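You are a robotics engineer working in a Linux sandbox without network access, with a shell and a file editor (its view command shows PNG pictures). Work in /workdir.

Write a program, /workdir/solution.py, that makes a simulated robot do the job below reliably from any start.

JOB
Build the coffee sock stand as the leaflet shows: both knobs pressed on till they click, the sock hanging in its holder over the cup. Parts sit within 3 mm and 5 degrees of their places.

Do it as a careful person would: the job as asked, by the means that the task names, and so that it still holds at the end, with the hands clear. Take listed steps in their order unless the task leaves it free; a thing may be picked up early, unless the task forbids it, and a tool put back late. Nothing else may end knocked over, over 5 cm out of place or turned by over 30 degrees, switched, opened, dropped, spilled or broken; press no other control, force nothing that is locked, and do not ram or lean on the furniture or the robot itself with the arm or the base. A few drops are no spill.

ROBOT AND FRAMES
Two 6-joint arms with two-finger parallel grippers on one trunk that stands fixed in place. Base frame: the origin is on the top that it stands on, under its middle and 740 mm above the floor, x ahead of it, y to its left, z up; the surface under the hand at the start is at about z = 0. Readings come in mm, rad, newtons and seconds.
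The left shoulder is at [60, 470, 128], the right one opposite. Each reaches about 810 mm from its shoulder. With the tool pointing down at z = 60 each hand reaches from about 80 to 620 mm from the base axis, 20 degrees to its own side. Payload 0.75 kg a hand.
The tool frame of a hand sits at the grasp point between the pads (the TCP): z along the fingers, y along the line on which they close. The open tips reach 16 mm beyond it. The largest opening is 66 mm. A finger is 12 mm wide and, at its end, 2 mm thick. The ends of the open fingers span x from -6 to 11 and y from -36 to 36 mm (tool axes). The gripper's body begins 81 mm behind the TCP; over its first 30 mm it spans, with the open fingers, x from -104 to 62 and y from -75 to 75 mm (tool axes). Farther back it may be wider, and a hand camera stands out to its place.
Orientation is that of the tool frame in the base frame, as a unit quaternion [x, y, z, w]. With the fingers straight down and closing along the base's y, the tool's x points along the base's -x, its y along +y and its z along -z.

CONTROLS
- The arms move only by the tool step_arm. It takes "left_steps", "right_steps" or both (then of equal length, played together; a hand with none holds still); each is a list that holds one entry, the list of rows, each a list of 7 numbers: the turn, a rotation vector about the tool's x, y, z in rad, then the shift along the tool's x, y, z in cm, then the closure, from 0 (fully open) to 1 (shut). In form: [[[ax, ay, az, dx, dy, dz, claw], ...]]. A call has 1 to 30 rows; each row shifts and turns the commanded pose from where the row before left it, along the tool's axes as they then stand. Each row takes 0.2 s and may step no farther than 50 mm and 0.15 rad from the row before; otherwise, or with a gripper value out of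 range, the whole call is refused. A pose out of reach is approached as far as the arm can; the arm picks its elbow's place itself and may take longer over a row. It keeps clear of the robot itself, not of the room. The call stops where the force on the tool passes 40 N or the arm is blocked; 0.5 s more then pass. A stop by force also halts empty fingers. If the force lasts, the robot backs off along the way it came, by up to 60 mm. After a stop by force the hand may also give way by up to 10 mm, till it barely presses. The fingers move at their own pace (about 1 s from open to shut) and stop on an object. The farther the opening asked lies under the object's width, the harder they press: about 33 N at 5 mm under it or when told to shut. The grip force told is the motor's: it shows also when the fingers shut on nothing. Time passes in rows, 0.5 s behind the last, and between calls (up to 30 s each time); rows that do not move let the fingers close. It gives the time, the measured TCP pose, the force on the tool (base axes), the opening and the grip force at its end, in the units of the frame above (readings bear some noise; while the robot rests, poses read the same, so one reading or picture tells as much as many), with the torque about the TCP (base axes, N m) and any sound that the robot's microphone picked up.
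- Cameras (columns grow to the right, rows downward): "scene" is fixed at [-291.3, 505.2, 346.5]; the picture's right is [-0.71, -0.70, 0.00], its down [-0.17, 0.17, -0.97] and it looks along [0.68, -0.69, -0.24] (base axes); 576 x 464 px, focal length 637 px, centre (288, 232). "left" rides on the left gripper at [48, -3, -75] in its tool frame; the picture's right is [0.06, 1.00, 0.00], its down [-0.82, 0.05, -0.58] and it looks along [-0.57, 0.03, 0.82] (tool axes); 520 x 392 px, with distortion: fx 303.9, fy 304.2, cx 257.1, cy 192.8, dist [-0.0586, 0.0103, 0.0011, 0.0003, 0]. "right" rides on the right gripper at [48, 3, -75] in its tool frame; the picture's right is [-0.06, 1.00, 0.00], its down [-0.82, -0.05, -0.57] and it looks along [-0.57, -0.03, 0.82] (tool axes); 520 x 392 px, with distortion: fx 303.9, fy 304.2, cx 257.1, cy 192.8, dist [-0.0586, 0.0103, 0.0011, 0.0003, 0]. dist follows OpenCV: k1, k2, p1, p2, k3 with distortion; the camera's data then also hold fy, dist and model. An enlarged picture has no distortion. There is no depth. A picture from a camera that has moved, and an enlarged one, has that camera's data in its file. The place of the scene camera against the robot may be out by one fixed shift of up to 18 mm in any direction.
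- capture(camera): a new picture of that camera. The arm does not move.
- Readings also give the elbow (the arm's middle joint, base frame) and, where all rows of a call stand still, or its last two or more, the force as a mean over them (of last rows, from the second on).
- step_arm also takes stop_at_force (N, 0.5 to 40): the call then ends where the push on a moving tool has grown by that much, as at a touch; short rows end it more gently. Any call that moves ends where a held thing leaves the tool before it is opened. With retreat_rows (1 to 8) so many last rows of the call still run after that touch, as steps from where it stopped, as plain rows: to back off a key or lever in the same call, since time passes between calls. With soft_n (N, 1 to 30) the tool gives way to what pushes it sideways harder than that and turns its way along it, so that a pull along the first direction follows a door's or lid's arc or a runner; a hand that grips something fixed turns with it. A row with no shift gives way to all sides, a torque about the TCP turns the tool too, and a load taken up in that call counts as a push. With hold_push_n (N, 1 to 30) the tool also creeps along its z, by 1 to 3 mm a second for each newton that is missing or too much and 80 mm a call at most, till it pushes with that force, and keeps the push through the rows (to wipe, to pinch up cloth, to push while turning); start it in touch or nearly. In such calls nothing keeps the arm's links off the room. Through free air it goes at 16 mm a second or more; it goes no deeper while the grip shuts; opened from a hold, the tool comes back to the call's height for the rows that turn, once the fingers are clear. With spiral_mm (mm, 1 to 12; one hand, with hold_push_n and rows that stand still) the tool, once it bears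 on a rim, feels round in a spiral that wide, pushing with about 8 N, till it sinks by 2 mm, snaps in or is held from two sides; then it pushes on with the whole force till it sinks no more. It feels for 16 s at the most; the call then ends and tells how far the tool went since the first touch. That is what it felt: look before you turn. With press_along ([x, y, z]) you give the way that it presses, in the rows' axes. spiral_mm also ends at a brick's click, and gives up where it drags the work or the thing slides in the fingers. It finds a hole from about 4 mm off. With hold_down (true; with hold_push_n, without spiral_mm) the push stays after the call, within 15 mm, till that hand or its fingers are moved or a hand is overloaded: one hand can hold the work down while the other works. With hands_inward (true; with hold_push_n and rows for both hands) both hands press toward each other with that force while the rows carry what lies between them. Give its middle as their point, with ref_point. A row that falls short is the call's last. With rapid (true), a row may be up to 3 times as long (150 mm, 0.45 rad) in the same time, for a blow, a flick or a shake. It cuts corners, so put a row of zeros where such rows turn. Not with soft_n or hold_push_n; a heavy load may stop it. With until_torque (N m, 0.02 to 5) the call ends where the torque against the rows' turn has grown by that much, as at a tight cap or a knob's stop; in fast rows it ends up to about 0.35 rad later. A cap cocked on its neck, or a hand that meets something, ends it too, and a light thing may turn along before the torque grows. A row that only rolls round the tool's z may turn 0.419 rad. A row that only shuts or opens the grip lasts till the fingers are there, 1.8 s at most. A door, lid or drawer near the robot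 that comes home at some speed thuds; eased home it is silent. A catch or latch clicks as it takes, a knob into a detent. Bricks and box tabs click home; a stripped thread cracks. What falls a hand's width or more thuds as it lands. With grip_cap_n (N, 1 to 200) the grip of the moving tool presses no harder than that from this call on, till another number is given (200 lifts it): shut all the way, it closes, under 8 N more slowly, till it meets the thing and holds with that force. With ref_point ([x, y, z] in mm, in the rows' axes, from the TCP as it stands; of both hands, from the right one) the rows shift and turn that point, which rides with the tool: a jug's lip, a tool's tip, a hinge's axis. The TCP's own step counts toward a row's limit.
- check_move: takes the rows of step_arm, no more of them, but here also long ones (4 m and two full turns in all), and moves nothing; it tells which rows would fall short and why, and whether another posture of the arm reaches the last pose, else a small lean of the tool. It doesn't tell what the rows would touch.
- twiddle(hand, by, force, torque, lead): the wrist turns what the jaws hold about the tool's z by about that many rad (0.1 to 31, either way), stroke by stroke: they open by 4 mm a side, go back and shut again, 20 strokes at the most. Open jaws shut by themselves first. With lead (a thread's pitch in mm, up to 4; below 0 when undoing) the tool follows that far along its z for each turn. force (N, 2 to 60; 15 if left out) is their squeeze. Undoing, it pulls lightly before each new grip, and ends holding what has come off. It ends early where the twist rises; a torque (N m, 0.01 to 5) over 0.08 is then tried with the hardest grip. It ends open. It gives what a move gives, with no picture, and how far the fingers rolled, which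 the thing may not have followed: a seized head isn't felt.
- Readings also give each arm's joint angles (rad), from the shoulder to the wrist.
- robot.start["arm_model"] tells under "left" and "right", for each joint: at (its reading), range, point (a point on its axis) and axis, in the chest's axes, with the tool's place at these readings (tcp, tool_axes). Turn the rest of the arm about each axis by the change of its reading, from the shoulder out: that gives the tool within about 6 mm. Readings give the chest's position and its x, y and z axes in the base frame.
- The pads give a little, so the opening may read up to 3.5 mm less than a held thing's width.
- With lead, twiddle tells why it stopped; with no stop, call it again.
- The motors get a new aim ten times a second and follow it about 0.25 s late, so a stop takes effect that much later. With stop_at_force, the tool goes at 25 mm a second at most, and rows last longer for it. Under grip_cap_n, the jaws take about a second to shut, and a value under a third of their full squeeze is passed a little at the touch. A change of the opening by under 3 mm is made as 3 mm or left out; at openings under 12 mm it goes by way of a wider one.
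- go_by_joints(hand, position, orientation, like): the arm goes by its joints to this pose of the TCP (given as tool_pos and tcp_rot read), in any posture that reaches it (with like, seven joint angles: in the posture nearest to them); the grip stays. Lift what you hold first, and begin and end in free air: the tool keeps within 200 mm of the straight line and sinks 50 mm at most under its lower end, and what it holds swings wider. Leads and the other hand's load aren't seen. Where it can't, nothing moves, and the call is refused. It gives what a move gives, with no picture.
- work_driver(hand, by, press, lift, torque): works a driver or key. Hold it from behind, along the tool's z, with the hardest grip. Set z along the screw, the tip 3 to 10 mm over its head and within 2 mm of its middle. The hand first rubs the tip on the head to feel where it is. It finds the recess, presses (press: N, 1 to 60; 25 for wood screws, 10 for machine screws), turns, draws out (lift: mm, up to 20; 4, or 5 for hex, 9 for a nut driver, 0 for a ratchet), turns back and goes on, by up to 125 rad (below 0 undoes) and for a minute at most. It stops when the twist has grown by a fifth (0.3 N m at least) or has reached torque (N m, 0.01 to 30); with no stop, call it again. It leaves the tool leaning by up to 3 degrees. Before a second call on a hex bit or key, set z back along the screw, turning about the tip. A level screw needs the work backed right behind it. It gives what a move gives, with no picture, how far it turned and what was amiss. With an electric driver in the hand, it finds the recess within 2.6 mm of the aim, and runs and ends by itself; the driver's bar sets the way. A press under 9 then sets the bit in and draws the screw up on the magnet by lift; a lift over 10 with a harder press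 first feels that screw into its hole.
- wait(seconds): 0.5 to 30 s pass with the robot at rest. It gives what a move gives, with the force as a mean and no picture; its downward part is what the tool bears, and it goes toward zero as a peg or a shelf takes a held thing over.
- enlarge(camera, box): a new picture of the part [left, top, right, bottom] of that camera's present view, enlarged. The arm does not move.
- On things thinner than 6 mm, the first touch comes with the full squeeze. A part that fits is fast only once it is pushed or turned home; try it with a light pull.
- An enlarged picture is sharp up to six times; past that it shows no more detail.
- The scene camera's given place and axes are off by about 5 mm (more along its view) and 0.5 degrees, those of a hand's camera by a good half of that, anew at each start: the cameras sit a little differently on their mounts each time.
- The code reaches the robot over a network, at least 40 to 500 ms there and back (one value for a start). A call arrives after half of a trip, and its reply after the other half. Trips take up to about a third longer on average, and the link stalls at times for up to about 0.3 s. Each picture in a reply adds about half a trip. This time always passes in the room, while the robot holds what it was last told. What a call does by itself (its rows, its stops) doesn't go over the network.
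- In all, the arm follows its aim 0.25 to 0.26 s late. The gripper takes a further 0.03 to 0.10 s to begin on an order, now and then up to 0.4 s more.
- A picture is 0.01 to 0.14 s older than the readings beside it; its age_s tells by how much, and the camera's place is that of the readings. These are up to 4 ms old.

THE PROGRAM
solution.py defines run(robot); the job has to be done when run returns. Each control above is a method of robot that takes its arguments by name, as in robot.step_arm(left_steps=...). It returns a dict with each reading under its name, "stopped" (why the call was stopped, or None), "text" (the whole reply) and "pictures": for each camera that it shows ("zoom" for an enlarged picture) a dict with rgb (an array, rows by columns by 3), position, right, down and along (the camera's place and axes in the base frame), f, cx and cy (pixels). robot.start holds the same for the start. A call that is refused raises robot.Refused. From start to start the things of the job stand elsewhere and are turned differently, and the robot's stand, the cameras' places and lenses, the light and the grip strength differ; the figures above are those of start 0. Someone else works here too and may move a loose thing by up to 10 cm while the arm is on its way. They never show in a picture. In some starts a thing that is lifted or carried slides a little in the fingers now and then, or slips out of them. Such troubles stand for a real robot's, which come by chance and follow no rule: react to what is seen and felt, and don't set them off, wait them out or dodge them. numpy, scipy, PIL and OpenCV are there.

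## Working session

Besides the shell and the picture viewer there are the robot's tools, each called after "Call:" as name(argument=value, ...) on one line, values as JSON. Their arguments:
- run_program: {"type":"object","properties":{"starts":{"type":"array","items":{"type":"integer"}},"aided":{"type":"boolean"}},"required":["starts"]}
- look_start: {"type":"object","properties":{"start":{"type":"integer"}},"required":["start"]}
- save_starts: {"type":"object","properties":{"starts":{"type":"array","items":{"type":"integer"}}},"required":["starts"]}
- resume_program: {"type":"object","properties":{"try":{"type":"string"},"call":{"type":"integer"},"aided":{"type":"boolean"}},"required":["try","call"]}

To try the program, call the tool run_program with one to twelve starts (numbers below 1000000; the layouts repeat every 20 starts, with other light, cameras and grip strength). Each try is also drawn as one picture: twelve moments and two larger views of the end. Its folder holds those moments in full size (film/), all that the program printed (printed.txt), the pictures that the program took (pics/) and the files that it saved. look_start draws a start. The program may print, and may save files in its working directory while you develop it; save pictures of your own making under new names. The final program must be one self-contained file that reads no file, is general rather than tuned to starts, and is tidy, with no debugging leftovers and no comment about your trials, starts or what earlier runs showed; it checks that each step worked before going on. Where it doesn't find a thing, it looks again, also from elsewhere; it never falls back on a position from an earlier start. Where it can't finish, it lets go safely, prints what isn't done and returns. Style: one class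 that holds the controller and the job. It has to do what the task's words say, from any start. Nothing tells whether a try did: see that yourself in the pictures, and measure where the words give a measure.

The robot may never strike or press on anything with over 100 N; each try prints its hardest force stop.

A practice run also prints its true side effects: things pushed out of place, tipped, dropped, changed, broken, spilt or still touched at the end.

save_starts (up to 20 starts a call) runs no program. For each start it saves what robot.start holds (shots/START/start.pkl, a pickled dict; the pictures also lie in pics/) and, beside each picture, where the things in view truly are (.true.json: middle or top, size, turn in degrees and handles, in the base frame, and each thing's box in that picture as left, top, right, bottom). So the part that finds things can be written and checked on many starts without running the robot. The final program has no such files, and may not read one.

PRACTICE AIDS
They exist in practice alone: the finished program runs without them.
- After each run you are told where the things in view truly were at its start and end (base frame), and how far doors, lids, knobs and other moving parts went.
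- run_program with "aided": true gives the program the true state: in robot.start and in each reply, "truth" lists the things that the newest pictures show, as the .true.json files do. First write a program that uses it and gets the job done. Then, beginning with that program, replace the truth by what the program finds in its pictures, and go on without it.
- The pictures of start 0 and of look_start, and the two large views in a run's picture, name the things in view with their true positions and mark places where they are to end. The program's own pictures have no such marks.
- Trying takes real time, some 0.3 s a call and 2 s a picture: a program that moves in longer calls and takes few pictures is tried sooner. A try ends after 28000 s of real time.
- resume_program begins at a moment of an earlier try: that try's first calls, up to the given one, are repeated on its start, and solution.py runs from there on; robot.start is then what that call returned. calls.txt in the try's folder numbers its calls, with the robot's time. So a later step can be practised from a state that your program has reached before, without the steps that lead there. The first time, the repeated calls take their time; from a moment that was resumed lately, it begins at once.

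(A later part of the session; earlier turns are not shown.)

```bash
cd /workdir/work; cat src/30_vision* src/40_arm*
```

```text
# ---------------------------------------------------------------------------
# Pictures
# ---------------------------------------------------------------------------

# Each paint's redness, blueness, range of brightness, and the spreads of the first two.
TINTS = np.zeros((17, 6))
TINTS[:] = (0.0, 0.0, 0.0, 6.0, 1.0, 1.0)
TINTS[ORANGE] = (0.68, -0.88, 3.7, 4.9, 0.10, 0.26)
TINTS[BLUE] = (-0.30, 0.40, 3.6, 5.0, 0.17, 0.16)
TINTS[YELLOW] = (0.31, -1.22, 3.9, 5.3, 0.10, 0.22)
TINTS[BROWN] = (0.68, -0.74, 3.5, 4.6, 0.10, 0.20)
TINTS[SIDE] = (0.82, -0.62, 3.5, 4.7, 0.16, 0.20)
TINTS[DARK] = (0.45, -0.30, 2.4, 3.3, 0.35, 0.28)
TINTS[RED] = (0.94, -0.52, 3.7, 4.9, 0.13, 0.17)
TINTS[CLOTH] = (0.15, -0.21, 4.5, 5.5, 0.07, 0.08)
TINTS[ENAMEL] = (-0.15, 0.36, 3.7, 5.0, 0.13, 0.15)
TINTS[LINING] = (0.16, -0.15, 2.4, 5.3, 0.10, 0.10)
TINTS[STEEL] = (0.11, -0.12, 3.3, 4.9, 0.10, 0.10)
TINTS[BOARD] = (0.05, -0.17, 4.1, 5.2, 0.07, 0.07)
TINTS[BLACK] = (0.14, -0.11, 2.8, 4.15, 0.08, 0.07)
TINTS[GREY] = (0.12, -0.10, 2.6, 4.7, 0.08, 0.07)
TINTS[SHADOW] = (0.16, -0.15, 2.4, 3.9, 0.15, 0.15)
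TINTS[TAN] = (0.45, -0.58, 3.8, 4.8, 0.10, 0.14)


def camera_pose(picture):
    left, _, right = np.linalg.svd(np.column_stack([picture[k] for k in ("right", "down", "along")]))
    return pose(picture["position"], left @ right)


def camera_view(picture, frame):
    """The geometry of a picture taken from this pose."""
    return Bag(frame=frame, eye=frame[:3, 3], size=np.array(np.shape(picture["rgb"])[1::-1]),
               focal=np.array([picture["f"], picture.get("fy", picture["f"])], float),
               centre=np.array([picture["cx"], picture["cy"]], float) - 0.5,
               lens=np.array(picture.get("dist", np.zeros(5)), float))


def make_view(picture, frame):
    rgb = cv2.GaussianBlur(np.asarray(picture["rgb"], np.float32), (0, 0), 0.6)
    return Bag(**vars(camera_view(picture, frame)), rgb=rgb, maps={})


def project(view, points):
    """Pixel of each point; what is behind the camera or far to its side lands outside."""
    local = (np.asarray(points, float) - view.eye) @ view.frame[:3, :3]
    depth = np.maximum(local[..., 2], 1e-3)
    x, y = np.clip(local[..., 0] / depth, -2, 2), np.clip(local[..., 1] / depth, -2, 2)
    k1, k2, p1, p2, k3 = view.lens
    rr = x * x + y * y
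    swell = 1 + rr * (k1 + rr * (k2 + rr * k3))
    bent = np.stack([x * swell + 2 * p1 * x * y + p2 * (rr + 2 * x * x),
                     y * swell + 2 * p2 * x * y + p1 * (rr + 2 * y * y)], -1)
    return bent * view.focal + view.centre


def rays_at(view, pixels):
    flat = (np.reshape(pixels, (-1, 1, 2)) - view.centre) / view.focal
    flat = cv2.undistortPoints(flat, np.eye(3), view.lens)[:, 0]
    return unit(np.column_stack([flat, np.ones(len(flat))]) @ view.frame[:3, :3].T)


def inside(view, pixels, margin=0):
    return np.all((pixels >= margin) & (pixels <= view.size - 1 - margin), -1)


def sample(image, pixels):
    pixels = np.asarray(pixels, np.float32)
    return cv2.remap(image, pixels[..., 0], pixels[..., 1], cv2.INTER_LINEAR,
                     borderMode=cv2.BORDER_REPLICATE)


def tint(rgb):
    """Redness against green, blueness against green, and brightness, all logarithmic."""
    log = np.log(rgb + 12.0)
    return np.stack([log[..., 0] - log[..., 1], log[..., 2] - log[..., 1], log.mean(-1)], -1)


def unlikeness(tints, paint):
    """How many spreads each tint lies from a paint; brightness counts only outside its range."""
    red, blue, dim, bright, red_spread, blue_spread = np.moveaxis(TINTS[paint], -1, 0)
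    light = (tints[..., 2] - np.clip(tints[..., 2], dim, bright)) / 0.15
    return np.sqrt(((tints[..., 0] - red) / red_spread) ** 2
                   + ((tints[..., 1] - blue) / blue_spread) ** 2 + light ** 2)


def likeness(tints, paint):
    return 1 / (1 + (unlikeness(tints, paint) / 2) ** 4)


def paint_map(view, paint):
    if paint not in view.maps:
        view.maps[paint] = cv2.GaussianBlur(likeness(tint(view.rgb), paint).astype(np.float32), (0, 0), 1)
    return view.maps[paint]


def visible_edges(view, shape, frame, others, spacing, margin=4):
    """The edge points of a shape that this view shows, with the paints on their two sides."""
    distance = np.linalg.norm(frame[:3, 3] - view.eye)
    points, tangents = shape_edges(shape, frame, view.eye, max(spacing * distance / view.focal[0], 1.0))
    pixels = project(view, points)
    keep = inside(view, pixels, margin)
    points, tangents, pixels = points[keep], tangents[keep], pixels[keep]
    reach = np.linalg.norm(points - view.eye, axis=1)
    across = unit(np.cross(tangents, points - view.eye))
    step = across * np.clip(1.2 * reach / view.focal[0], 0.45, 0.9)[:, None]
    sides = np.vstack([points - step, points + step])
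    rays = unit(sides - view.eye)
    depth, paint = cast([(shape, frame)], view.eye, rays)
    depth, paint = depth.reshape(2, -1) - reach, paint.reshape(2, -1)
    along = unit(project(view, points + 0.1 * tangents) - pixels)
    normal = along[:, ::-1] * [1, -1]
    normal *= np.sign(np.sum(normal * (project(view, points + step) - pixels), 1))[:, None]
    keep = (depth.max(0) > -3) & (np.abs(depth.min(0) + 5) < 10) & (paint[0] != paint[1])
    keep[keep] = cast(others, view.eye, unit(points[keep] - view.eye))[0] > reach[keep] - 2.5
    return Bag(points=points[keep], pixels=pixels[keep], normal=normal[keep], paint=paint[:, keep])


def match_edges(view, edges, reach):
    """For each edge point: how far along its normal the picture shows that edge, how well,
    and whether the black robot hides the place."""
    offsets = np.arange(-reach - 3, reach + 4, dtype=float)
    line = edges.pixels[:, None] + offsets[None, :, None] * edges.normal[:, None]
    sideways = edges.normal[:, None, ::-1] * [1, -1]
    colour = sum(sample(view.rgb, line + s * sideways) for s in (-1.2, 0, 1.2)) / 3
    tints = tint(colour)
    sides = (tints[:, :-6] + tints[:, 1:-5]) / 2, (tints[:, 5:-1] + tints[:, 6:]) / 2
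    fitting, leaning, black = 1.0, 0.0, [likeness(side, BLACK) for side in sides]
    for paint, own, other, dark in zip(edges.paint, sides, sides[::-1], black):
        known = (paint != NONE)[:, None]
        off = unlikeness(own, paint[:, None])
        fitting = fitting * np.where(known, 1 / (1 + (off / 3) ** 4), 1 - 0.5 * dark)
        leaning = leaning + known * (unlikeness(other, paint[:, None]) - off)
    fitting = 0.1 + 0.9 * fitting * np.clip(0.3 + 0.7 * leaning, 0, 1)
    change = (tints[:, 2:] - tints[:, :-2]) * [1, 1, 0.5]
    slope = np.linalg.norm(change, axis=-1)
    mid, low, high = slope[:, 2:-2], slope[:, 1:-3], slope[:, 3:-1]
    score = fitting * mid / (mid + 0.15) * (mid >= low) * (mid >= high) * inside(view, line[:, 3:-3], 2)
    best = (score * np.exp(-0.5 * (offsets[3:-3] / reach) ** 2)).argmax(1)
    rows = np.arange(len(best))
    near = colour[rows[:, None], best[:, None] + np.arange(7)]
    level = near[:, 1:-1].mean(1) + 12
    way = (near[:, 5] - near[:, 1]) / level
    way = (way - 0.7 * way.mean(1, keepdims=True)) / level
    steep = np.einsum("nsc,nc->ns", near[:, 2:] - near[:, :-2], way)
    peak = 1 + steep[:, 1:4].argmax(1)
    low, mid, high = (steep[rows, peak + k] for k in (-1, 0, 1))
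    fine = peak - 2 + np.clip(0.5 * (high - low) / np.maximum(2 * mid - low - high, 1e-9), -0.5, 0.5)
    hidden = np.minimum(black[0][:, reach], black[1][:, reach]) > 0.5
    return offsets[3 + best] + fine, score[rows, best], hidden


def slide_shape(view, shape, frame, others, reach):
    """Slides a shape's outline over the picture, up to reach mm, to where its paints fit best."""
    per_mm = view.focal[0] / np.linalg.norm(frame[:3, 3] - view.eye)
    edges = visible_edges(view, shape, frame, others, 6.0, -reach * per_mm / 2)
    if len(edges.points) < 8:
        return 0.0, frame
    stride = max(1.5, reach * per_mm / 20)
    steps = stride * np.arange(-int(reach * per_mm / stride), int(reach * per_mm / stride) + 1)
    shifts = np.stack(np.meshgrid(steps, steps), -1).reshape(-1, 2)
    total = np.zeros(len(shifts))
    gap = max(2.0, stride) * edges.normal
    for paint in np.setdiff1d(edges.paint, [NONE]):
        for side, sign in ((0, -1), (1, 1)):
            mine = edges.paint[side] == paint
            if mine.any():
                own, other = (sample(paint_map(view, paint), (edges.pixels + s * gap)[mine, None] + shifts)
                              for s in (sign, -sign))
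                total += np.maximum(own - other, -0.2).sum(0)
    best = total.argmax()
    middle = edges.pixels.mean(0)
    rays = rays_at(view, [middle, middle + shifts[best]])
    return total[best] / (np.sum(edges.paint != NONE) + 10), turned(frame, turn_between(*rays), view.eye)


def exposure(view, shape, frame, others):
    """The share of a shape's edges that lies in this view and is not hidden."""
    shown, whole = (len(visible_edges(view, shape, frame, bodies, 4.0, margin).points)
                    for bodies, margin in ((others, 4), ((), -1000)))
    return shown / max(whole, 1)


def on_level(view, rays, height):
    return view.eye + rays * (height - view.eye[2]) / np.minimum(rays[..., 2:], -1e-3)


def search_shape(view, thing, rest, others, middle, radius):
    """Tries a thing, resting so, wherever the picture shows its paint about the middle.
    Gives the score and pose of each try."""
    height, tries = carry(rest.pose, rest.mark)[2] + BOARD_TOP / 2, []
    patches = np.argwhere(paint_map(view, thing.paint) > 0.35)[:, ::-1]
    spots = on_level(view, rays_at(view, patches), height) if len(patches) else np.zeros((0, 3))
    spots = spots[np.linalg.norm((spots - middle)[:, :2], axis=1) < radius]
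    for tile in 45 * np.unique(np.round(spots[:, :2] / 45), axis=0):
        for yaw in rest.yaws:
            frame = pose(yaw=yaw) @ rest.pose
            frame = shifted(frame, (*tile, height) - carry(frame, rest.mark))
            score, slid = slide_shape(view, rest.sketch or thing.shape, frame, others, 30)
            spot = on_level(view, carry(slid, rest.mark) - view.eye, height)
            tries.append(Bag(score=score, pose=shifted(frame, spot - (*tile, height)), rest=rest))
    return tries


def turn_to_handle(view, thing, frame, others):
    """Fits a thing's round body, and turns it to where the picture shows its handle."""
    body = [part for part in thing.shape if not any(part is each for each in thing.handle)]
    fitted = fit_shape([view], body, frame, others, 8, 3, 1).pose

    def score(yaw):
        edges = visible_edges(view, thing.handle, fitted @ pose(yaw=yaw), [*others, (body, fitted)], 3.0)
        return match_edges(view, edges, 4)[1].sum() / (len(edges.points) + 10) if len(edges.points) else 0.0

    return frame @ pose(yaw=max(range(0, 360, 3), key=score))


def edge_slopes(view, points, normal, pivot):
    """How far each edge point moves along its normal for a turn about the pivot and a shift."""
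    pixels = project(view, points)
    by_shift = np.column_stack([np.sum((project(view, points + 0.01 * axis) - pixels) * normal, 1)
                                for axis in np.eye(3)]) / 0.01
    return np.hstack([np.cross(points - pivot, by_shift), by_shift])


def fit_shape(views, shape, guess, others=(), slack=10.0, lean=6.0, spin=10.0):
    """Moves a shape from the guess till its edges lie on those in the views.

    slack (mm), lean and spin (degrees) say how far off the guess may be. A seventh unknown
    lets the outline be a little fatter or thinner than the model's."""
    frame, fat, search = guess, 0.0, slack
    prior = np.array([*np.radians([lean, lean, spin]), slack, slack, slack, 0.2]) ** -2.0
    for _ in range(12):
        found, finest = [], True
        for view in views:
            edges = visible_edges(view, shape, frame, others, 4.0)
            if len(edges.points):
                per_mm = view.focal[0] / np.linalg.norm(edges.points - view.eye, axis=1)
                edges.view, edges.grain = view, np.maximum(1.0, 0.45 * per_mm)
                edges.outward = per_mm * np.diff((edges.paint == NONE).astype(float), axis=0)[0]
                edges.slopes = np.column_stack([edge_slopes(view, edges.points, edges.normal, frame[:3, 3]),
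                                                edges.outward]) / edges.grain[:, None]
                least = 3 * np.median(edges.grain)
                edges.reach = int(np.clip(search * np.median(per_mm), least, 60))
                finest &= edges.reach <= least
                offset, edges.score, edges.hidden = match_edges(view, edges, edges.reach)
                edges.seen = edges.pixels + offset[:, None] * edges.normal
                found.append(edges)
        if not found:
            return Bag(pose=guess, support=0.0, count=0, telling=0, found=found)
        start = frame
        for width in (1.0, 0.6, 0.35, 0.25, 0.25):
            for e in found:
                pixels = project(e.view, carry(frame @ inverse(start), e.points))
                e.miss = (np.sum((e.seen - pixels) * e.normal, 1) - fat * e.outward) / e.grain
                e.weight = e.score / (1 + (e.miss / np.maximum(width * e.reach / e.grain, 1.0)) ** 2) ** 2
            slopes, miss, weight = (np.concatenate([vars(e)[key] for e in found]) for key in ("slopes", "miss", "weight"))
            drift = np.array([*turn_vector(frame @ inverse(guess)), *(frame[:3, 3] - guess[:3, 3]), fat])
            normal_matrix = slopes.T @ (slopes * weight[:, None]) + np.diag(prior)
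            move = np.linalg.solve(normal_matrix, slopes.T @ (weight * miss) - drift * prior)
            frame, fat = shifted(turned(frame, move[:3], frame[:3, 3]), move[3:6]), fat + move[6]
        moved = max(np.abs(carry(frame @ inverse(start), e.points) - e.points).max() for e in found)
        if finest and moved < 0.1:
            break
        search = min(search, max(0.55 * search, moved))
    good = (np.abs(miss) < 1.2) & (np.concatenate([e.score for e in found]) > 0.15)
    shown = good | ~np.concatenate([e.hidden for e in found])
    telling = np.abs(slopes[:, :3] @ frame[:3, 2]) > 12 * np.linalg.norm(slopes[:, 3:6], axis=1)
    support = good.sum() / max(1, shown.sum())
    if spin > 10:
        support = min(support, 1.25 * (np.sum(good & telling) + 4) / (np.sum(shown & telling) + 5))
    return Bag(pose=frame, support=support, count=int(good.sum()), telling=np.sum(good & telling),
               cover=np.linalg.inv(normal_matrix)[:6, :6], found=found, good=good, fat=fat)


# ---------------------------------------------------------------------------
# The arms. Angles: waist, shoulder, elbow, forearm roll, wrist pitch, hand roll
# ---------------------------------------------------------------------------

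HANDS = ("left", "right")
JOINTS = [0, 1, 3, 4, 5, 6]     # the entries of the robot's joint lists that are in use
STAND_OFF = 60.0                # from where a hand goes straight for a thing, mm


def make_arm(start, hand):
    model = start["arm_model"][hand]
    chest = pose(start["chest position"], np.transpose(start["chest axes"]))
    points = carry(chest, np.array(model["point"])[JOINTS])
    tool = chest @ pose(model["tcp"], np.transpose(model["tool_axes"]))
    arm = Bag(shoulder=points[1], upper=np.linalg.norm(points[2] - points[1]),
              fore=np.linalg.norm(points[4] - points[2]), hand=np.linalg.norm(tool[:3, 3] - points[4]))
    angles = arm_angles(arm, tool)
    sense = np.sign(np.sum(chain(arm, angles).axes * np.array(model["axis"])[JOINTS], 1))
    ends = angles + sense * (np.array(model["range"]).T - model["at"])[:, JOINTS]
    arm.low, arm.high = ends.min(0) + 0.1, ends.max(0) - 0.1
    arm.low[[2, 4]] = 0.2, 0.3      # neither the elbow nor the wrist is to straighten
    arm.name, arm.sense, arm.zero = hand, sense, angles - sense * np.array(model["at"])[JOINTS]
    return arm


def chain(arm, angles):
    """The tool's pose, and a point and the axis of each joint."""
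    frame, place, points, axes = np.eye(3), arm.shoulder, [], []
    for angle, axis, length in zip(angles, (2, 1, 1, 0, 1, 0), (0, arm.upper, arm.fore, 0, arm.hand, 0)):
        points.append(place)
        axes.append(frame[:, axis])
        frame = frame @ turn(np.eye(3)[axis] * angle)
        place = place + length * frame[:, 0]
    return Bag(tool=pose(place, frame[:, ::-1] * [-1, 1, 1]), points=np.array(points), axes=np.array(axes))


def arm_angles(arm, tool):
    """The angles that give this tool pose, elbow up; beyond reach the elbow is straight."""
    wrist = tool[:3, 3] - arm.hand * tool[:3, 2] - arm.shoulder
    waist = np.arctan2(wrist[1], wrist[0])
    bend = np.arccos(np.clip((wrist @ wrist - arm.upper ** 2 - arm.fore ** 2) / (2 * arm.upper * arm.fore), -1, 1))
    lift = (np.arctan2(wrist[2], np.hypot(wrist[0], wrist[1]))
            + np.arctan2(arm.fore * np.sin(bend), arm.upper + arm.fore * np.cos(bend)))
    rest = (turn(UP * waist) @ turn([0, bend - lift, 0])).T @ (tool[:3, 2::-1] * [1, 1, -1])
    return np.array([waist, -lift, bend, np.arctan2(rest[1, 0], -rest[2, 0]),
                     np.arccos(np.clip(rest[0, 0], -1, 1)), np.arctan2(rest[0, 1], rest[0, 2])])


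def joint_room(arm, angles):
    """How far the joint that is nearest to its limit is from it; below 0 when out of reach."""
    return min(np.min(angles - arm.low), np.min(arm.high - angles))


def strain(arm, tool):
    """How awkward a tool pose is: joints near their limits, a stretched elbow, a twisted forearm."""
    angles = arm_angles(arm, tool)
    room = np.minimum(angles - arm.low, arm.high - angles)
    if room.min() < 0.03:
        return np.inf
    return (3 * np.sum(np.maximum(1 - room / 0.3, 0) ** 2) + 4 * max(0.0, 1.2 - angles[2]) ** 2
            + 0.7 * angles[3] ** 2 + 0.05 * angles[5] ** 2)


def stops_at(tool, lift):
    """Where the tool halts when it takes or leaves a thing in this pose."""
    return [tool, shifted(tool, lift * UP), tool @ pose((0, 0, -STAND_OFF))]


def effort(arm, tool, lift):
    return sum(share * strain(arm, stop) for share, stop in zip((1, 0.2, 0.2), stops_at(tool, lift)))


def rows_through(poses, closure):
    """The rows of step_arm that lead from the first pose through the others."""
    steps = [inverse(a) @ b for a, b in zip(poses, poses[1:])]
    return [[*map(float, turn_vector(s)), *map(float, s[:3, 3] / 10), float(closure)] for s in steps]


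def twists(axes, points, pivot):
    """Turn and shift at the pivot for a unit turn about each axis through its point."""
    return np.vstack([axes.T, np.cross(axes, pivot - points).T])


def frame_twists(frame, pivot):
    axes = frame[:3, :3]
    return np.hstack([twists(axes.T, frame[:3, 3], pivot), np.vstack([np.zeros((3, 3)), axes])])


def nudged(frame, change):
    return frame @ pose(change[3:], turn(change[:3]))


LINK_RADII = np.repeat([50.0, 42.0, 38.0], [6, 12, 3])


def link_middles(joints):
    shoulder, elbow, wrist = joints.points[[1, 2, 4]]
    return np.vstack([np.linspace(shoulder, elbow, 6), np.linspace(elbow, wrist, 12),
                      np.linspace(wrist, wrist + 50 * joints.tool[:3, 2], 3)])


def links(joints):
    shoulder, elbow, wrist = joints.points[[1, 2, 4]]
    return [rod(shoulder, elbow, 45, GREY), rod(elbow, wrist + 25 * unit(wrist - elbow), 35, GREY),
            rod(wrist - 25 * joints.tool[:3, 2], wrist + 55 * joints.tool[:3, 2], 32, GREY)]


def shares(length, eased):
    """The shares of a way after each of its rows."""
    even = np.linspace(0, 1, 1 + max(1, int(np.ceil(length))))[1:]
    return (1 - np.cos(np.pi * even)) / 2 if eased else even


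def line(start, goal, pace):
    shift, spin = goal[:3, 3] - start[:3, 3], turn_vector(goal @ inverse(start))
    length = max(np.linalg.norm(shift), 300 * np.linalg.norm(spin)) / pace
    return [pose(start[:3, 3] + s * shift, turn(s * spin) @ start[:3, :3]) for s in shares(length, True)]


def sweep(arm, stops, pace, eased=False):
    """Joint angles along straight lines between the stops, about pace mm apart at the tool."""
    path = []
    for a, b in zip(stops, stops[1:]):
        tools = [chain(arm, angles).tool for angles in np.linspace(a, b, 6)]
        steps = [inverse(p) @ q for p, q in zip(tools, tools[1:])]
        longest = max(max(np.linalg.norm(s[:3, 3]), 310 * np.linalg.norm(turn_vector(s))) for s in steps)
        path += [a + s * (b - a) for s in shares(5 * longest / pace, eased)]
    return path


def ways(arm, start, end):
    """Ways between two postures, the short ones first: straight, raised, drawn in, and at random."""
    yield [start, end]
    detours = []
    for rise in (30, 60, 100, 160):
        for back in (0, 50, 120):
            stops = []
            for angles in (start, (start + end) / 2, end):
                tool = chain(arm, angles).tool
                shift = rise * UP - back * direction(np.degrees(angles[0]))
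                stops.append(arm_angles(arm, shifted(tool, shift)))
            detours += [[stops[1]], [stops[0]], [stops[2]], [stops[0], stops[2]]]
    random = np.random.default_rng(0)
    detours += [[start + random.random() * (end - start) + random.normal(0, [0.25, 0.3, 0.3, 0.2, 0.3, 0.4])]
                for _ in range(60)]
    for stops in detours:
        if min(joint_room(arm, angles) for angles in stops) > 0:
            yield [start, *stops, end]
```

```bash
cd /workdir/work; cat src/50_core*
```

```text
# ---------------------------------------------------------------------------
# The controller and the job
# ---------------------------------------------------------------------------

FRICTION = np.array([2.0, 9.0, 5.0, 3.0, 3.0, 4.0]) / 1000     # half of each joint's dead band, rad
STIFFNESS = np.array([43.0, 265.0, 227.0, 10.4, 37.0, 10.4]) * 1000     # N mm per rad
JERK = np.array([0.9, 3.0, 1.5, 1.5, 1.5, 2.0]) / 1000         # how far off a joint stops, rad
SHOULDER = np.eye(6)[1]
WORK_AHEAD, WORK_TURN = 235.0, 19.0     # where the base is easiest to build on: mm, degrees
OFFSET = np.radians([0.8, 0.8, 0.8, 3.0, 1.5, 3.0])            # how far off a joint may read
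WOBBLE = np.radians([0.08, 0.12, 0.12, 0.35, 0.25, 0.35])      # and how much that changes as it moves


class StandBuilder:
    """One Kalman filter holds the errors of both arms' joints and cameras and the poses of all
    things; every look at a thing improves them all. Moves are planned on that model.
    A step that goes wrong raises RuntimeError."""

    def __init__(self, robot):
        self.robot = robot
        self.cover = np.zeros((0, 0))
        self.things, self.heard = [], ""
        self.ground, self.fixtures = UNSEEN, [(MAST, np.eye(4))]
        self.left, self.right = self.arms = [make_arm(robot.start, hand) for hand in HANDS]
        self.note(robot.start)
        for arm in self.arms:
            picture = robot.start["pictures"][arm.name]
            read = pose(robot.start[f"{arm.name}_tool_pos"],
                        Rotation.from_quat(robot.start[f"{arm.name}_tcp_rot"]).as_matrix())
            arm.mount, arm.lens = inverse(read) @ camera_pose(picture), picture
            arm.aim, arm.side, arm.closure = arm.read.copy(), np.zeros(6), 0.0
            arm.offset, arm.wobble, arm.load = np.zeros(6), np.zeros(6), None
            arm.offset_at, arm.wobble_at = self.claim(OFFSET), self.claim(WOBBLE)
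            arm.shoulder_at, arm.mount_at = self.claim([3.0] * 3), self.claim([0.005] * 3 + [2.5] * 3)
            inward = -np.sign(arm.shoulder[1]) * 45
            arm.rest = pose(arm.shoulder + 230 * direction(inward) + 200 * UP, tool_axes(inward, 80))
        self.base, self.cup, self.holder, self.sock = map(self.add, ("base", "cup", "holder", "sock"))
        self.posts, self.knobs = ([self.add(name), self.add(name)] for name in ("post", "knob"))
        self.boards = [self.add("post board", tuple(self.posts)), self.add("sock board", (self.holder, self.sock))]
        self.steps, self.stand_in_doubt = [], False

    # ----- what is known -----

    def claim(self, spreads):
        """Adds unknowns to the filter and gives their place in it."""
        size = len(self.cover)
        self.cover = block_diag(self.cover, np.diag(np.square(spreads)))
        return slice(size, len(self.cover))

    def add(self, name, carries=()):
        thing = Bag(name=name, **vars(KINDS[name]), skin=skin(KINDS[name].shape), at=self.claim([0.0] * 6),
                    pose=np.eye(4), found=False, arm=None, seat=None, tries=0, carries=carries)
        thing.obstacle = [] if carries else thing.shape
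        self.things.append(thing)
        return thing

    def suppose(self, thing, frame, arm=None, slack=20.0, height=1.0, lean=0.3, spin=15.0):
        """Forgets what was seen of a thing and takes it to be about there, in that hand or at rest."""
        thing.arm, thing.pose = arm, inverse(self.tool(arm)) @ frame if arm else frame
        self.cover[thing.at, :] = self.cover[:, thing.at] = 0
        self.loosen(thing, slack, height, lean, spin)

    def loosen(self, thing, slack, height, lean, spin):
        """Allows for a thing having moved by about so much: mm across and up, degrees of lean and spin."""
        frame = self.where(thing)
        back = np.linalg.inv(frame_twists(frame, self.tool(thing.arm)[:3, 3] if thing.arm else frame[:3, 3]))
        own = back * [*np.radians([lean, lean, spin]), slack, slack, height]
        self.cover[thing.at, thing.at] += own @ own.T

    def angles(self, arm):
        return arm.read + arm.offset + arm.wobble

    def tool(self, arm):
        return chain(arm, self.angles(arm)).tool

    def where(self, thing):
        return self.tool(thing.arm) @ thing.pose if thing.arm else thing.pose

    def outline(self, thing):
        return carry(self.where(thing), thing.skin)

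    def other(self, arm):
        return self.right if arm is self.left else self.left

    def free_arms(self, place):
        """The arms with an empty hand, the one nearer to this place first."""
        return sorted((arm for arm in self.arms if not arm.load), key=lambda arm: np.linalg.norm(place - arm.shoulder))

    def slopes(self, arm, thing):
        """How each unknown turns and shifts the thing as this hand's camera sees it."""
        frame = self.where(thing)
        pivot, slopes = frame[:3, 3], np.zeros((6, len(self.cover)))
        if thing.at:
            slopes[:, thing.at] = frame_twists(frame, pivot)
        slopes[:, arm.mount_at] = -frame_twists(self.tool(arm) @ arm.mount, pivot)
        for mover, sign in ((arm, -1), (thing.arm, 1)):
            if mover:
                joints = chain(mover, self.angles(mover))
                for at in (mover.offset_at, mover.wobble_at):
                    slopes[:, at] += sign * twists(joints.axes, joints.points, pivot)
                slopes[3:, mover.shoulder_at] += sign * np.eye(3)
        return slopes

    def learn(self, arm, thing, fit):
        """Takes a fit into the filter, unless it lies too far from what was expected."""
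        frame, slopes = self.where(thing), self.slopes(arm, thing)
        middle = np.vstack([edges.points for edges in fit.found]).mean(0)
        sight = middle - (self.tool(arm) @ arm.mount)[:3, 3]
        lever = frame_twists(pose(middle), frame[:3, 3])
        bias = block_diag(np.eye(3) * 0.004 ** 2, np.eye(3) * 0.15 ** 2 + np.outer(sight, sight) * 0.007 ** 2)
        miss = np.concatenate([turn_vector(fit.pose @ inverse(frame)), fit.pose[:3, 3] - frame[:3, 3]])
        spread = slopes @ self.cover @ slopes.T + fit.cover + lever @ bias @ lever.T
        fit.surprise, fit.off = miss @ np.linalg.solve(spread, miss), miss
        if fit.surprise > 35:
            return False
        gain = np.linalg.solve(spread, slopes @ self.cover).T
        self.cover = self.cover - gain @ spread @ gain.T
        change = gain @ miss
        for each in self.arms:
            each.offset = each.offset + change[each.offset_at]
            each.wobble = each.wobble + change[each.wobble_at]
            each.shoulder = each.shoulder + change[each.shoulder_at]
            each.mount = nudged(each.mount, change[each.mount_at])
        for each in self.things:
            each.pose = nudged(each.pose, change[each.at])
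        return True

    def shake(self, arm, amount):
        """Lets the changing part of an arm's errors fade from memory."""
        kept, at = np.exp(-amount), arm.wobble_at
        arm.wobble = arm.wobble * kept
        self.cover[at, :] *= kept
        self.cover[:, at] *= kept
        self.cover[at, at] += np.diag((1 - kept ** 2) * WOBBLE ** 2)

    def floors(self):
        return [(self.ground, np.eye(4)), *((board.shape, board.pose) for board in self.boards if board.found)]

    def bodies(self, but=()):
        """Shape and pose of all that stands on the floors, except these things and arms."""
        skipped = {id(each) for each in but}
        bodies = self.fixtures + [(each.obstacle, self.where(each)) for each in self.things
                                  if each.found and id(each) not in skipped]
        for arm in self.arms:
            if id(arm) not in skipped:
                joints = chain(arm, self.angles(arm))
                bodies += [(PALM + fingers(arm.width), joints.tool), (links(joints), np.eye(4))]
        return bodies

    # ----- looking -----

    def picture(self, arm, points=None):
        """A picture from the hand's camera, enlarged on these points where that gains anything."""
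        if points is not None:
            whole = camera_view(arm.lens, self.tool(arm) @ arm.mount)
            pixels = np.clip(project(whole, points), 0, whole.size)
            sharpest = whole.focal[0] / np.linalg.norm(points.mean(0) - whole.eye) / 3.5
            size = whole.size * max(1 / 6, sharpest, *((np.ptp(pixels, axis=0) + 10) / whole.size))
            if size[0] < 0.8 * whole.size[0]:
                corner = np.clip((pixels.min(0) + pixels.max(0) - size) / 2, 0.5, whole.size - size - 0.5)
                box = [float(v) for v in (*corner, *(corner + size))]
                return self.robot.enlarge(camera=arm.name, box=box)["pictures"]["zoom"]
        return self.robot.capture(camera=arm.name)["pictures"][arm.name]

    def doubt(self, arm, thing):
        """How far the thing may lean, be turned and be shifted from where this camera expects it."""
        slopes = self.slopes(arm, thing)
        spread = 3 * np.sqrt(np.diag(slopes @ self.cover @ slopes.T))
        return Bag(lean=np.degrees(spread[:2].max()) + 1, spin=np.degrees(spread[2]) + 1, slack=spread[3:].max() + 1)

    def measure(self, arm, thing, pictures, needed=0.45, new=False):
        """Fits a thing in pictures that this hand has just taken; true if it is there."""
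        views = [make_view(picture, self.tool(arm) @ arm.mount) for picture in pictures]
        others = self.bodies([thing] if thing.at else self.arms)
        doubt, guess = self.doubt(arm, thing), self.where(thing)
        fit = fit_shape(views, thing.shape, guess, others, min(doubt.slack, 6), doubt.lean, doubt.spin)
        if doubt.slack > 4 and fit.support < 0.8:
            guess = slide_shape(views[0], thing.shape, guess, others, min(doubt.slack, 15 if new else 60))[1]
            guess = fit_shape(views, thing.shape, guess, others, 6, doubt.lean, doubt.spin).pose
            second = fit_shape(views, thing.shape, guess, others, min(doubt.slack, 6), doubt.lean, doubt.spin)
            fit = max(fit, second, key=lambda each: each.support * each.count)
        fit.views, self.fit = views, fit
        if new and hasattr(thing, "handle") and fit.telling < 12:
            return False
        return fit.support > needed and fit.count > 20 and self.learn(arm, thing, fit)

    def follow(self, arm, thing, pictures):
        """Measures a thing; if it is not where it was, allows for its having moved a little."""
        if self.measure(arm, thing, pictures):
            return True
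        known = self.cover.copy()
        self.loosen(thing, *((4, 4, 6, 6) if thing.arm else (6, 1, 1, 6)))
        if self.measure(arm, thing, pictures, 0.55):
            return True
        self.cover = known
        return False

    def shows(self, arm, thing):
        """Whether enough of a thing should be in this hand's view to measure it."""
        view = camera_view(arm.lens, self.tool(arm) @ arm.mount)
        return len(visible_edges(view, thing.shape, self.where(thing), self.bodies([thing]), 2.0).points) > 30

    def watch(self, arm, things, points):
        """Measures those things that show in one picture, enlarged on the points; true if all do."""
        shown = [thing for thing in things if self.shows(arm, thing)]
        pictures = [self.picture(arm, points)] if shown else []
        return sum(self.follow(arm, thing, pictures) for thing in shown) == len(things)

    def look(self, arm, thing):
        return self.watch(arm, [thing], around(self.outline(thing), self.doubt(arm, thing).slack + 5))

    def measure_fingers(self, arm, picture):
        """The fingers in a picture tell how the camera sits on the hand."""
        own = Bag(name="fingers", shape=fingers(arm.width), pose=np.eye(4), arm=arm, at=None)
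        return self.measure(arm, own, [picture])

    # ----- moving -----

    def note(self, reply):
        for arm in self.arms:
            arm.read = arm.zero + arm.sense * np.array(reply[f"{arm.name}_joint angles"])[JOINTS]
            arm.width = max(reply[f"{arm.name}_gripper_width"], 0.0)
            arm.force = np.array(reply[f"{arm.name}_contact_force"], float)
        self.reply, self.heard = reply, self.heard + str(reply.get("heard", ""))

    def send(self, arm, aims, **options):
        """Runs the arm through these aims for its joints."""
        for first in range(0, len(aims), 30):
            part, before = aims[first:first + 30], arm.read
            rows = rows_through([chain(arm, aim).tool for aim in (arm.aim, *part)], arm.closure)
            self.note(self.robot.step_arm(**{f"{arm.name}_steps": [rows]}, **options))
            self.shake(arm, 0.02 + 2 * np.linalg.norm(arm.read - before))
            arm.aim = part[-1]
            if self.reply["stopped"] or "out of reach" in self.reply["text"] or np.abs(arm.aim - arm.read).max() > 0.4:
                arm.aim, arm.side = arm.read.copy(), np.zeros(6)
                raise RuntimeError(f"the {arm.name} arm was stopped: {self.reply['stopped'] or 'it fell short'}")

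    def reaches(self, arm, path):
        """Whether the robot would follow this path of true joint angles to its end."""
        aims = np.array(path[::-1 - len(path) // 30][::-1]) + arm.aim - self.angles(arm)
        rows = rows_through([chain(arm, aim).tool for aim in (arm.aim, *aims)], arm.closure)
        return "short" not in self.robot.check_move(**{f"{arm.name}_steps": [rows]})["text"]

    def steer(self, arm, path):
        """Follows a path of true joint angles, each joint's aim leading by its friction."""
        aims, aim, last = [], arm.aim, self.angles(arm)
        for angles in path:
            side = np.clip(arm.side + (angles - last) / 0.0015, -1, 1)
            aim = aim + angles - last + FRICTION * (side - arm.side)
            aims.append(aim)
            last, arm.side = angles, side
        self.send(arm, aims + aims[-1:])

    def glide(self, arm, goal, pace=15.0):
        """Moves the tool on a straight line, by about pace mm a row."""
        path = [arm_angles(arm, frame) for frame in line(self.tool(arm), goal, pace)]
        if min(joint_room(arm, angles) for angles in path) < -0.09:
            raise RuntimeError(f"the {arm.name} hand does not reach there")
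        self.steer(arm, path)

    def settle(self, arm, goal, within, points=((0, 0, 0),), hover=0.0):
        """Brings these points of the tool to their places at the goal, by as few joints as will do,
        for each one sticks and slips. With hover, the tool stays about so far above, lined up for
        its shoulder alone to lower it. True if that is met within so many mm."""
        for _ in range(10):
            now, lever = self.angles(arm), self.lever(arm)
            joints = chain(arm, now + SHOULDER * hover / lever)
            spots, share = carry(joints.tool, points), len(points) ** -0.5
            miss = np.concatenate([share * (carry(goal, points) - spots).ravel(),
                                   20 * turn_vector(goal @ inverse(joints.tool)), [0]])
            if np.linalg.norm(miss) > 35:
                raise RuntimeError(f"the {arm.name} hand is far from its aim")
            slopes = np.vstack([*(share * twists(joints.axes, joints.points, spot)[3:] for spot in spots),
                                20 * joints.axes.T, SHOULDER * lever * (0.15 if hover else 0)])
            moves = []
            for used in (list(each) for count in range(7) for each in combinations(range(6), count)):
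                move = np.zeros(6)
                move[used] = np.linalg.lstsq(slopes[:, used], miss, rcond=None)[0]
                left, move[1] = miss - slopes @ move, 0 if hover else move[1]
                if not move.any() and np.linalg.norm(left[:-4]) < within and left @ left < 4 * within ** 2:
                    return True
                jerk = JERK * (move != 0) + 0.2 * FRICTION * (move * arm.side < 0)
                moves.append((left @ left + np.sum((slopes * jerk) ** 2), move))
            move = min(moves, key=lambda each: each[0])[1]
            if not move.any():
                return True
            self.steer(arm, sweep(arm, [now, now + move], 6.0))
        return False

    def lever(self, arm):
        return np.linalg.norm((self.tool(arm)[:3, 3] - arm.shoulder)[:2])

    def sink(self, arm, depth, spare):
        """Lowers the tool by its shoulder alone, the aim running ahead by spare mm at most."""
        bottom, before = self.tool(arm)[2, 3] - depth, self.tool(arm)[2, 3]
        while depth > 1 and spare > 0:
            now, step = self.angles(arm), min(depth + 0.5, 6.0)
            self.steer(arm, [now + SHOULDER * share * step / self.lever(arm) for share in (0.33, 0.67, 1)])
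            if arm.aim[1] - arm.read[1] > 2 * FRICTION[1] or self.tool(arm)[2, 3] < before - 2:
                spare -= step - (depth - (self.tool(arm)[2, 3] - bottom))
            depth = self.tool(arm)[2, 3] - bottom

    def relax(self, arm):
        """Takes back whatever push the arm has built up."""
        lead = np.clip(arm.aim - arm.read, -FRICTION, FRICTION)
        arm.side = lead / FRICTION
        self.send(arm, list(np.linspace(arm.aim, arm.read + lead, 4)[1:]))

    def set_width(self, arm, width):
        closure = float(np.clip(1 - width / OPEN_WIDTH, 0, 1))
        if closure != arm.closure:
            arm.closure = closure
            self.send(arm, [arm.aim] * 7)

    def gaps(self, arm, path, width=None, load=None, but=()):
        """The least gaps of the arm, with a load (thing, pose in the hand), to the floors,
        to what stands on them, and to the arm's own foot."""
        points = skin(PALM + fingers(arm.width if width is None else width))
        margins = np.clip(0.1 * (5 - points[:, 2]), 0, 8)
        if load:
            points = np.vstack([points, carry(load[1], load[0].skin)])
            margins, but = np.concatenate([margins, np.zeros(len(load[0].skin))]), [*but, load[0]]
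        postures = [chain(arm, angles) for angles in path]
        hand = np.vstack([carry(joints.tool, points) for joints in postures])
        swept = np.vstack([hand, *map(link_middles, postures)])
        margins = np.concatenate([np.tile(margins, len(path)), np.tile(LINK_RADII, len(path))])
        return np.array([*(min(np.min(distances(shape, frame, swept) - margins) for shape, frame in bodies)
                           for bodies in (self.floors(), self.bodies([arm, *but]))),
                         distances(ARM_FOOT, pose(arm.shoulder * [1, 1, 0]), hand).min()])

    def travel(self, arm, goal):
        """Takes the tool to a pose by a way that keeps clear of everything."""
        load = (arm.load, arm.load.pose) if arm.load else None
        start, end = self.angles(arm), arm_angles(arm, goal)
        needed = np.minimum([21, 21, 12], self.gaps(arm, [start, end], load=load)) - 1
        clear = (sweep(arm, stops, 25.0, eased=True) for share in (1.0, 0.5) for stops in ways(arm, start, end)
                 if np.all(self.gaps(arm, sweep(arm, stops, 20.0), load=load) >= np.minimum(needed, share * needed)))
        for path in islice(clear, 5 if joint_room(arm, end) > -0.09 else 0):
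            if self.reaches(arm, path):
                return self.steer(arm, path)
        raise RuntimeError(f"the {arm.name} arm finds no free way")

    def park(self, arm):
        if np.linalg.norm((self.tool(arm) - arm.rest)[:3, 3]) > 30:
            self.travel(arm, arm.rest)

    def take_view(self, arm, points, but=(), distance=230.0, dip=50.0, aside=0.0, keep_off=20.0):
        """Brings the hand's camera to where it sees these points about so, past its own fingers;
        false if there is no such place."""
        spot, points = (points.min(0) + points.max(0)) / 2, points[::1 + len(points) // 80]
        ahead = heading(spot - arm.shoulder) + aside
        others, best = self.bodies([arm, *but]), (np.inf, None, None)
        choices = [(abs(aside) / 60 + abs(steeper) / 20 + 2 * np.log(farther) + abs(raised - 10) / 60 + 0.2 * (width == 0),
                    aside, steeper, farther, raised, width)
                   for aside in range(-120, 121, 15) for steeper in (0, -10, 10, -20, 20) for farther in (1, 1.2, 1.5)
                   for raised in (3, 10, 17) for width in (OPEN_WIDTH, 0)]
        for cost, aside, steeper, farther, raised, width in sorted(choices):
            if cost >= best[0]:
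                break
            axes = tool_axes(ahead + aside, dip + steeper + 35 - raised)
            eye = spot - distance * farther * direction(ahead + aside, dip + steeper)
            tool = pose(eye - axes @ arm.mount[:3, 3], axes)
            angles, view = arm_angles(arm, tool), camera_view(arm.lens, tool @ arm.mount)
            if joint_room(arm, angles) < 0.05:
                continue
            depth = cast([*others, (fingers(width), tool)], eye, unit(points - eye))[0]
            cost += 6 * np.mean((depth < np.linalg.norm(points - eye, axis=1) - 3) | ~inside(view, project(view, points), 10))
            if cost < best[0] and self.gaps(arm, [angles], width).min() > keep_off:
                best = cost, tool, width
        if best[1] is not None:
            self.set_width(arm, best[2])
            self.travel(arm, best[1])
        return best[1] is not None
```

```bash
cd /workdir/work; cat src/60_find* src/70_hands*
```

```text
    # ----- finding -----

    def room(self, thing, frame):
        """How far a thing would be from all others if it stood there."""
        points = carry(frame, thing.skin)
        return min(distances(shape, place, points).min() for shape, place in self.bodies([thing, *self.arms]))

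    def crowding(self, thing, points):
        """The share of these points that lie in or close to other things."""
        return np.mean(np.min([distances(shape, place, points) for shape, place in self.bodies([thing])], 0) < 3)

    def level(self, thing, frame, margin=0.0):
        """The height of the floor under a thing standing there; nan if it straddles a board's edge."""
        points = carry(frame, thing.skin)
        foot = points[points[:, 2] < points[:, 2].min() + 2] * [1, 1, 0] + UP * BOARD_TOP / 2
        gaps = np.min([distances(board.shape, board.pose, foot) for board in self.boards], 0)
        return BOARD_TOP if gaps.max() < -0.8 * margin else 0.0 if gaps.min() > margin else np.nan

    def lay(self, thing):
        """Takes a newly found thing to rest on the floor beneath it, if that is how it was seen."""
        level, rest = self.level(thing, thing.pose), thing.rest
        frame = turned(thing.pose, turn_between(thing.pose[:3, :3] @ rest.pose[2, :3], UP), thing.pose[:3, 3])
        frame[2, 3] = level + rest.pose[2, 3]
        if thing.laid or not np.abs(carry(frame, thing.skin) - self.outline(thing)).max() < 7 + rest.play:
            return False
        self.suppose(thing, frame, slack=5, height=rest.play, lean=0.5 * rest.play, spin=4)
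        thing.laid = True
        return True

    def spot(self, arm, thing, picture, middle, radius):
        """Searches a whole picture for a thing, and tests the likeliest places in enlarged ones."""
        view, others = make_view(picture, self.tool(arm) @ arm.mount), self.bodies([thing])
        tries = [each for rest in thing.rests for each in search_shape(view, thing, rest, others, middle, radius)]
        tested, on_table = [], thing is self.base or bool(thing.carries)
        for each in sorted(tries, key=lambda each: -each.score):
            if each.score < 0.14 or len(tested) == 4:
                break
            frame, points = each.pose, carry(each.pose, thing.skin)
            if (any(np.abs(points - earlier).max() < 25 for earlier in tested)
                    or exposure(view, each.rest.sketch or thing.shape, frame, others) < 0.7
                    or not on_table and self.crowding(thing, points) > 0.2):
                continue
            tested.append(points)
            if each.rest.sketch:
                points = np.vstack([carry(frame @ pose(yaw=yaw), thing.skin) for yaw in range(0, 360, 45)])
            elif fit_shape([view], thing.shape, frame, others, 8, 5, 12).support < 0.4:
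                continue
            enlarged = self.picture(arm, around(points, 20))
            if each.rest.sketch:
                frame = turn_to_handle(make_view(enlarged, view.frame), thing, frame, others)
            if on_table:
                self.suppose(thing, shifted(frame, -BOARD_TOP / 2 * UP), slack=40)
            else:
                self.suppose(thing, frame, slack=40, height=5 + each.rest.play, lean=each.rest.play)
            thing.score = each.score
            if self.measure(arm, thing, [enlarged], 0.5, new=True):
                thing.found, thing.laid, thing.rest = True, False, each.rest
                return

    def find(self, things, near=None):
        """Looks over the table from one place after another till these things are found."""
        patch = np.array([(x, y, 0) for x in range(-150, 151, 50) for y in range(-150, 151, 50)])
        places = [(self.left, (300, -20, 0)), (self.left, (300, 190, 0)),
                  (self.right, (300, -290, 0)), (self.right, (300, -40, 0))]
        if near is not None:
            places.insert(0, (self.free_arms(near)[0], near * [1, 1, 0]))
        for aside, dip in ((0, 65), (40, 55), (-40, 55)):
            for arm, place in places:
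                self.park(self.other(arm))
                if arm.load or not self.take_view(arm, place + patch, (), 400, dip, aside):
                    continue
                picture = self.picture(arm)
                for thing in things:
                    carried = [each.pose[:3, 3] for each in thing.carries if each.found]
                    if not thing.found and len(carried) == len(thing.carries):
                        self.spot(arm, thing, picture, *((np.mean(carried, 0), 140) if carried else (place, 230)))
                if all(thing.found for thing in things):
                    return
        raise RuntimeError("not found: " + ", ".join(thing.name for thing in things if not thing.found))

    def locate(self, thing):
        """Has a close look at a thing that is in no hand, and searches for it if it is not there."""
        for aside in (0, 45, -45, 0):
            if not thing.found:
                self.find([thing], thing.pose[:3, 3])
                self.lay(thing)
            for arm in self.free_arms(thing.pose[:3, 3]):
                self.park(self.other(arm))
                if self.take_view(arm, self.outline(thing), [thing], 280 if thing is self.base else 230, 55, aside):
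                    thing.found = self.look(arm, thing)
                    if thing.found and (not self.lay(thing) or self.look(arm, thing)):
                        return
                    break
        raise RuntimeError(f"the {thing.name} is not seen well")

    def survey(self):
        """Finds the kit, then lets both hands look at the base, which tells how their joints read."""
        for arm in self.arms:
            self.measure_fingers(arm, arm.lens)
            self.glide(arm, shifted(self.tool(arm), 40 * UP - 50 * direction(np.degrees(arm.read[0]))))
            self.park(arm)
        self.find([self.base, *self.posts, self.cup, *self.knobs, self.holder, self.sock, *self.boards])
        for board in self.boards:
            quarters = [board.pose @ pose(yaw=yaw) for yaw in range(0, 360, 90)]
            frame = min(quarters, key=lambda frame: sum(
                np.linalg.norm(carry(frame, board.places) - each.pose[:3, 3], axis=1).min() for each in board.carries))
            board.obstacle = [Bag(**{**vars(part), "frame": inverse(board.pose) @ frame @ part.frame})
                              for part in board.fittings]
        farthest = max(self.outline(thing)[:, 0].max() for thing in (self.base, *self.boards))
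        self.fixtures.append((LEAFLET, pose((farthest + 15, 0, 0))))
        self.ground = TABLE
        for arm in self.arms[::-1]:
            self.park(self.other(arm))
            for aside in (-35, 35):
                if self.take_view(arm, self.outline(self.base), [self.base], 270, 55, aside):
                    picture = self.picture(arm)
                    self.measure_fingers(arm, picture)
                    self.follow(arm, self.base, [picture])
        for thing in (*self.posts, self.cup, *self.knobs, self.holder, self.sock):
            self.lay(thing)
        self.posts.sort(key=lambda post: abs(post.pose[1, 3] - self.base.pose[1, 3]))

    # ----- taking and setting down -----

    def risk(self, arm, thing, tool, lift):
        """How close the hand comes to other things when it takes or leaves a thing in this pose."""
        path = [arm_angles(arm, stop) for stop in (*stops_at(tool, lift), tool @ pose((0, 0, -STAND_OFF / 2)))]
        gaps = self.gaps(arm, path, thing.opening, but=[thing, self.other(arm)])
        return np.inf if gaps.min() < 0.3 else np.sum([0, 6, 2] * np.maximum(1 - gaps / 15, 0) ** 2)

    def plan(self, thing, start, goals, rise):
        """The easiest arm, grasp and goal for taking a thing from the start to one of the goals."""
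        efforts, risks = {}, {}

        def rate(known, arm, tool, lift):
            key = (arm.name, lift, (tool.round(2) + 0.0).tobytes())
            if key not in known:
                known[key] = effort(arm, tool, lift) if known is efforts else self.risk(arm, thing, tool, lift)
            return known[key]

        choices = []
        for arm in self.free_arms(start[:3, 3]):
            for hold in thing.grasps:
                take = (arm, start @ hold.pose, thing.lift)
                if rate(efforts, *take) < np.inf:
                    for goal in goals:
                        put = (arm, goal @ hold.pose, rise)
                        choices.append((hold.cost + 0.6 * rate(efforts, *take) + rate(efforts, *put), take, put, hold, goal))
        best = Bag(cost=np.inf)
        for cost, take, put, hold, goal in sorted(choices, key=lambda each: each[0]):
            if cost >= best.cost:
                break
            cost += rate(risks, *take)
            if cost < best.cost and cost + rate(risks, *put) < best.cost:
                best = Bag(cost=cost + rate(risks, *put), arm=take[0], hold=hold.pose, goal=goal)
        return best

    def stop_over(self, thing, goals, rise):
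        """The best plan for setting a thing down turned, so that the next grasp takes it to a goal."""
        best, middle = Bag(total=np.inf), self.outline(thing).mean(0)
        for shift in ((0, 0, 0), *(30 * direction(a) for a in range(0, 360, 90))):
            for spin in range(0, 360, 30):
                via = shifted(turned(thing.pose, np.radians(spin) * UP, middle), shift)
                if self.room(thing, via) > 12 and self.level(thing, via, 5) == self.level(thing, thing.pose):
                    onward = self.plan(thing, via, goals, rise).cost
                    if onward < best.total:
                        first = self.plan(thing, thing.pose, [via], thing.lift)
                        first.total = first.cost + onward
                        best = min(best, first, key=lambda each: each.total)
            if best.total < 4:
                break
        return best

    def take(self, arm, thing, hold):
        """Grips a thing and lifts it free."""
        self.park(self.other(arm))
        self.set_width(arm, thing.opening)
        expected = self.outline(thing)
        self.travel(arm, thing.pose @ hold @ pose((0, 0, -STAND_OFF)))
        if not self.look(arm, thing) or np.abs(self.outline(thing) - expected).max() > 20:
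            raise RuntimeError(f"the {thing.name} is no longer where it was")
        self.glide(arm, thing.pose @ hold @ pose((0, 0, -thing.near - 3)))
        if not self.look(arm, thing):
            self.draw_back(arm, thing)
            raise RuntimeError(f"the {thing.name} is no longer where it was")
        self.settle(arm, thing.pose @ hold @ pose((0, 0, -thing.near)), 2.0)
        self.glide(arm, thing.pose @ hold @ pose((0, 0, -2)), 5)
        self.settle(arm, thing.pose @ hold, 1.5)
        self.set_width(arm, 0)
        self.relax(arm)
        if not self.gripped(arm, thing):
            self.draw_back(arm, thing)
            raise RuntimeError(f"the fingers missed the {thing.name}")
        held = inverse(self.tool(arm)) @ thing.pose
        held[1, 3] -= carry(held, hold[:3, 3])[1]
        thing.home, thing.seat, arm.load = thing.pose, None, thing
        self.suppose(thing, self.tool(arm) @ held, arm, slack=1.5, height=1.5, lean=2, spin=3)
        top = shifted(self.tool(arm), thing.lift * UP)
        self.glide(arm, top, 8)
        if self.tool(arm)[2, 3] < top[2, 3] - 5:
            self.glide(arm, top, 8)
        self.check_hold(arm)

    def gripped(self, arm, thing):
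        return arm.width > 2.5 and abs(arm.width - thing.width) < 4.5

    def check_hold(self, arm):
        """Makes sure that the load is still in the fingers, and measures how it sits there."""
        thing = arm.load
        if arm.width < 2.5:
            raise RuntimeError(f"the {thing.name} has slipped out of the fingers")
        self.loosen(thing, 0.3, 0.3, 0.3, 0.3)
        if not self.look(arm, thing):
            known = self.cover.copy()
            self.loosen(thing, 6, 6, 12, 12)
            if not self.look(arm, thing):
                self.cover = known

    def draw_back(self, arm, thing):
        """Opens the fingers and takes them back along their length, as far as the arm reaches."""
        self.set_width(arm, thing.opening)
        goals = [self.tool(arm) @ pose((0, 0, -back)) for back in np.arange(STAND_OFF, 0, -10)]
        self.glide(arm, next((goal for goal in goals if joint_room(arm, arm_angles(arm, goal)) > 0), goals[-1]), 10)

    def let_go(self, arm, frame):
        """Opens the fingers on a load that now rests there, and draws the hand back."""
        thing = arm.load
        self.relax(arm)
        arm.load = None
        self.suppose(thing, frame, slack=1.5, height=1.0, lean=0.7, spin=3)
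        self.draw_back(arm, thing)

    def lower(self, arm, frame):
        """Lowers the load till it rests about there, and lets it go."""
        thing = arm.load
        self.sink(arm, self.where(thing)[2, 3] - frame[2, 3] + 2, 4)
        now = self.where(thing)
        spin = turn_vector(now @ inverse(frame)) * UP
        self.let_go(arm, shifted(turned(frame, spin, frame[:3, 3]), (now - frame)[:3, 3] * [1, 1, 0]))
        self.loosen(thing, 3, 0, 0, 3)

    def set_down(self, arm, frame):
        thing = arm.load
        self.travel(arm, shifted(frame, thing.lift * UP) @ inverse(thing.pose))
        self.check_hold(arm)
        over = shifted(frame, (thing.entry + 5) * UP) @ inverse(thing.pose)
        self.glide(arm, over, 8)
        self.settle(arm, over, 1.0, [thing.pose[:3, 3]])
        self.glide(arm, shifted(frame, 5 * UP) @ inverse(thing.pose), 4)
        self.lower(arm, frame)

    def press(self, arm):
        """Pushes straight down, harder and harder, till there is a click."""
        joints, start = chain(arm, self.angles(arm)), arm.aim
        per_newton = -twists(joints.axes, joints.points, joints.tool[:3, 3])[5] / STIFFNESS
        for force in range(4, 37, 3):
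            if self.clicked():
                break
            try:
                self.send(arm, list(np.linspace(arm.aim, start + force * per_newton, 4)[1:]))
            except RuntimeError:
                break
            drift = (self.tool(arm) - joints.tool)[:3, 3] * [1, 1, 0]
            start = start + 0.7 * (arm_angles(arm, shifted(self.tool(arm), -drift)) - self.angles(arm))
        self.relax(arm)

    def clicked(self):
        return "snap" in self.heard or "click" in self.heard

    def recover(self):
        """Brings the empty hands clear after a mishap; a load that is still in its hand stays there."""
        for arm in self.arms:
            self.relax(arm)
            if arm.load and arm.width < 2.5:
                thing, arm.load = arm.load, None
                self.suppose(thing, self.where(thing))
                thing.found = False
                self.draw_back(arm, thing)
        for arm in self.arms:
            if not arm.load:
                self.park(arm)
```

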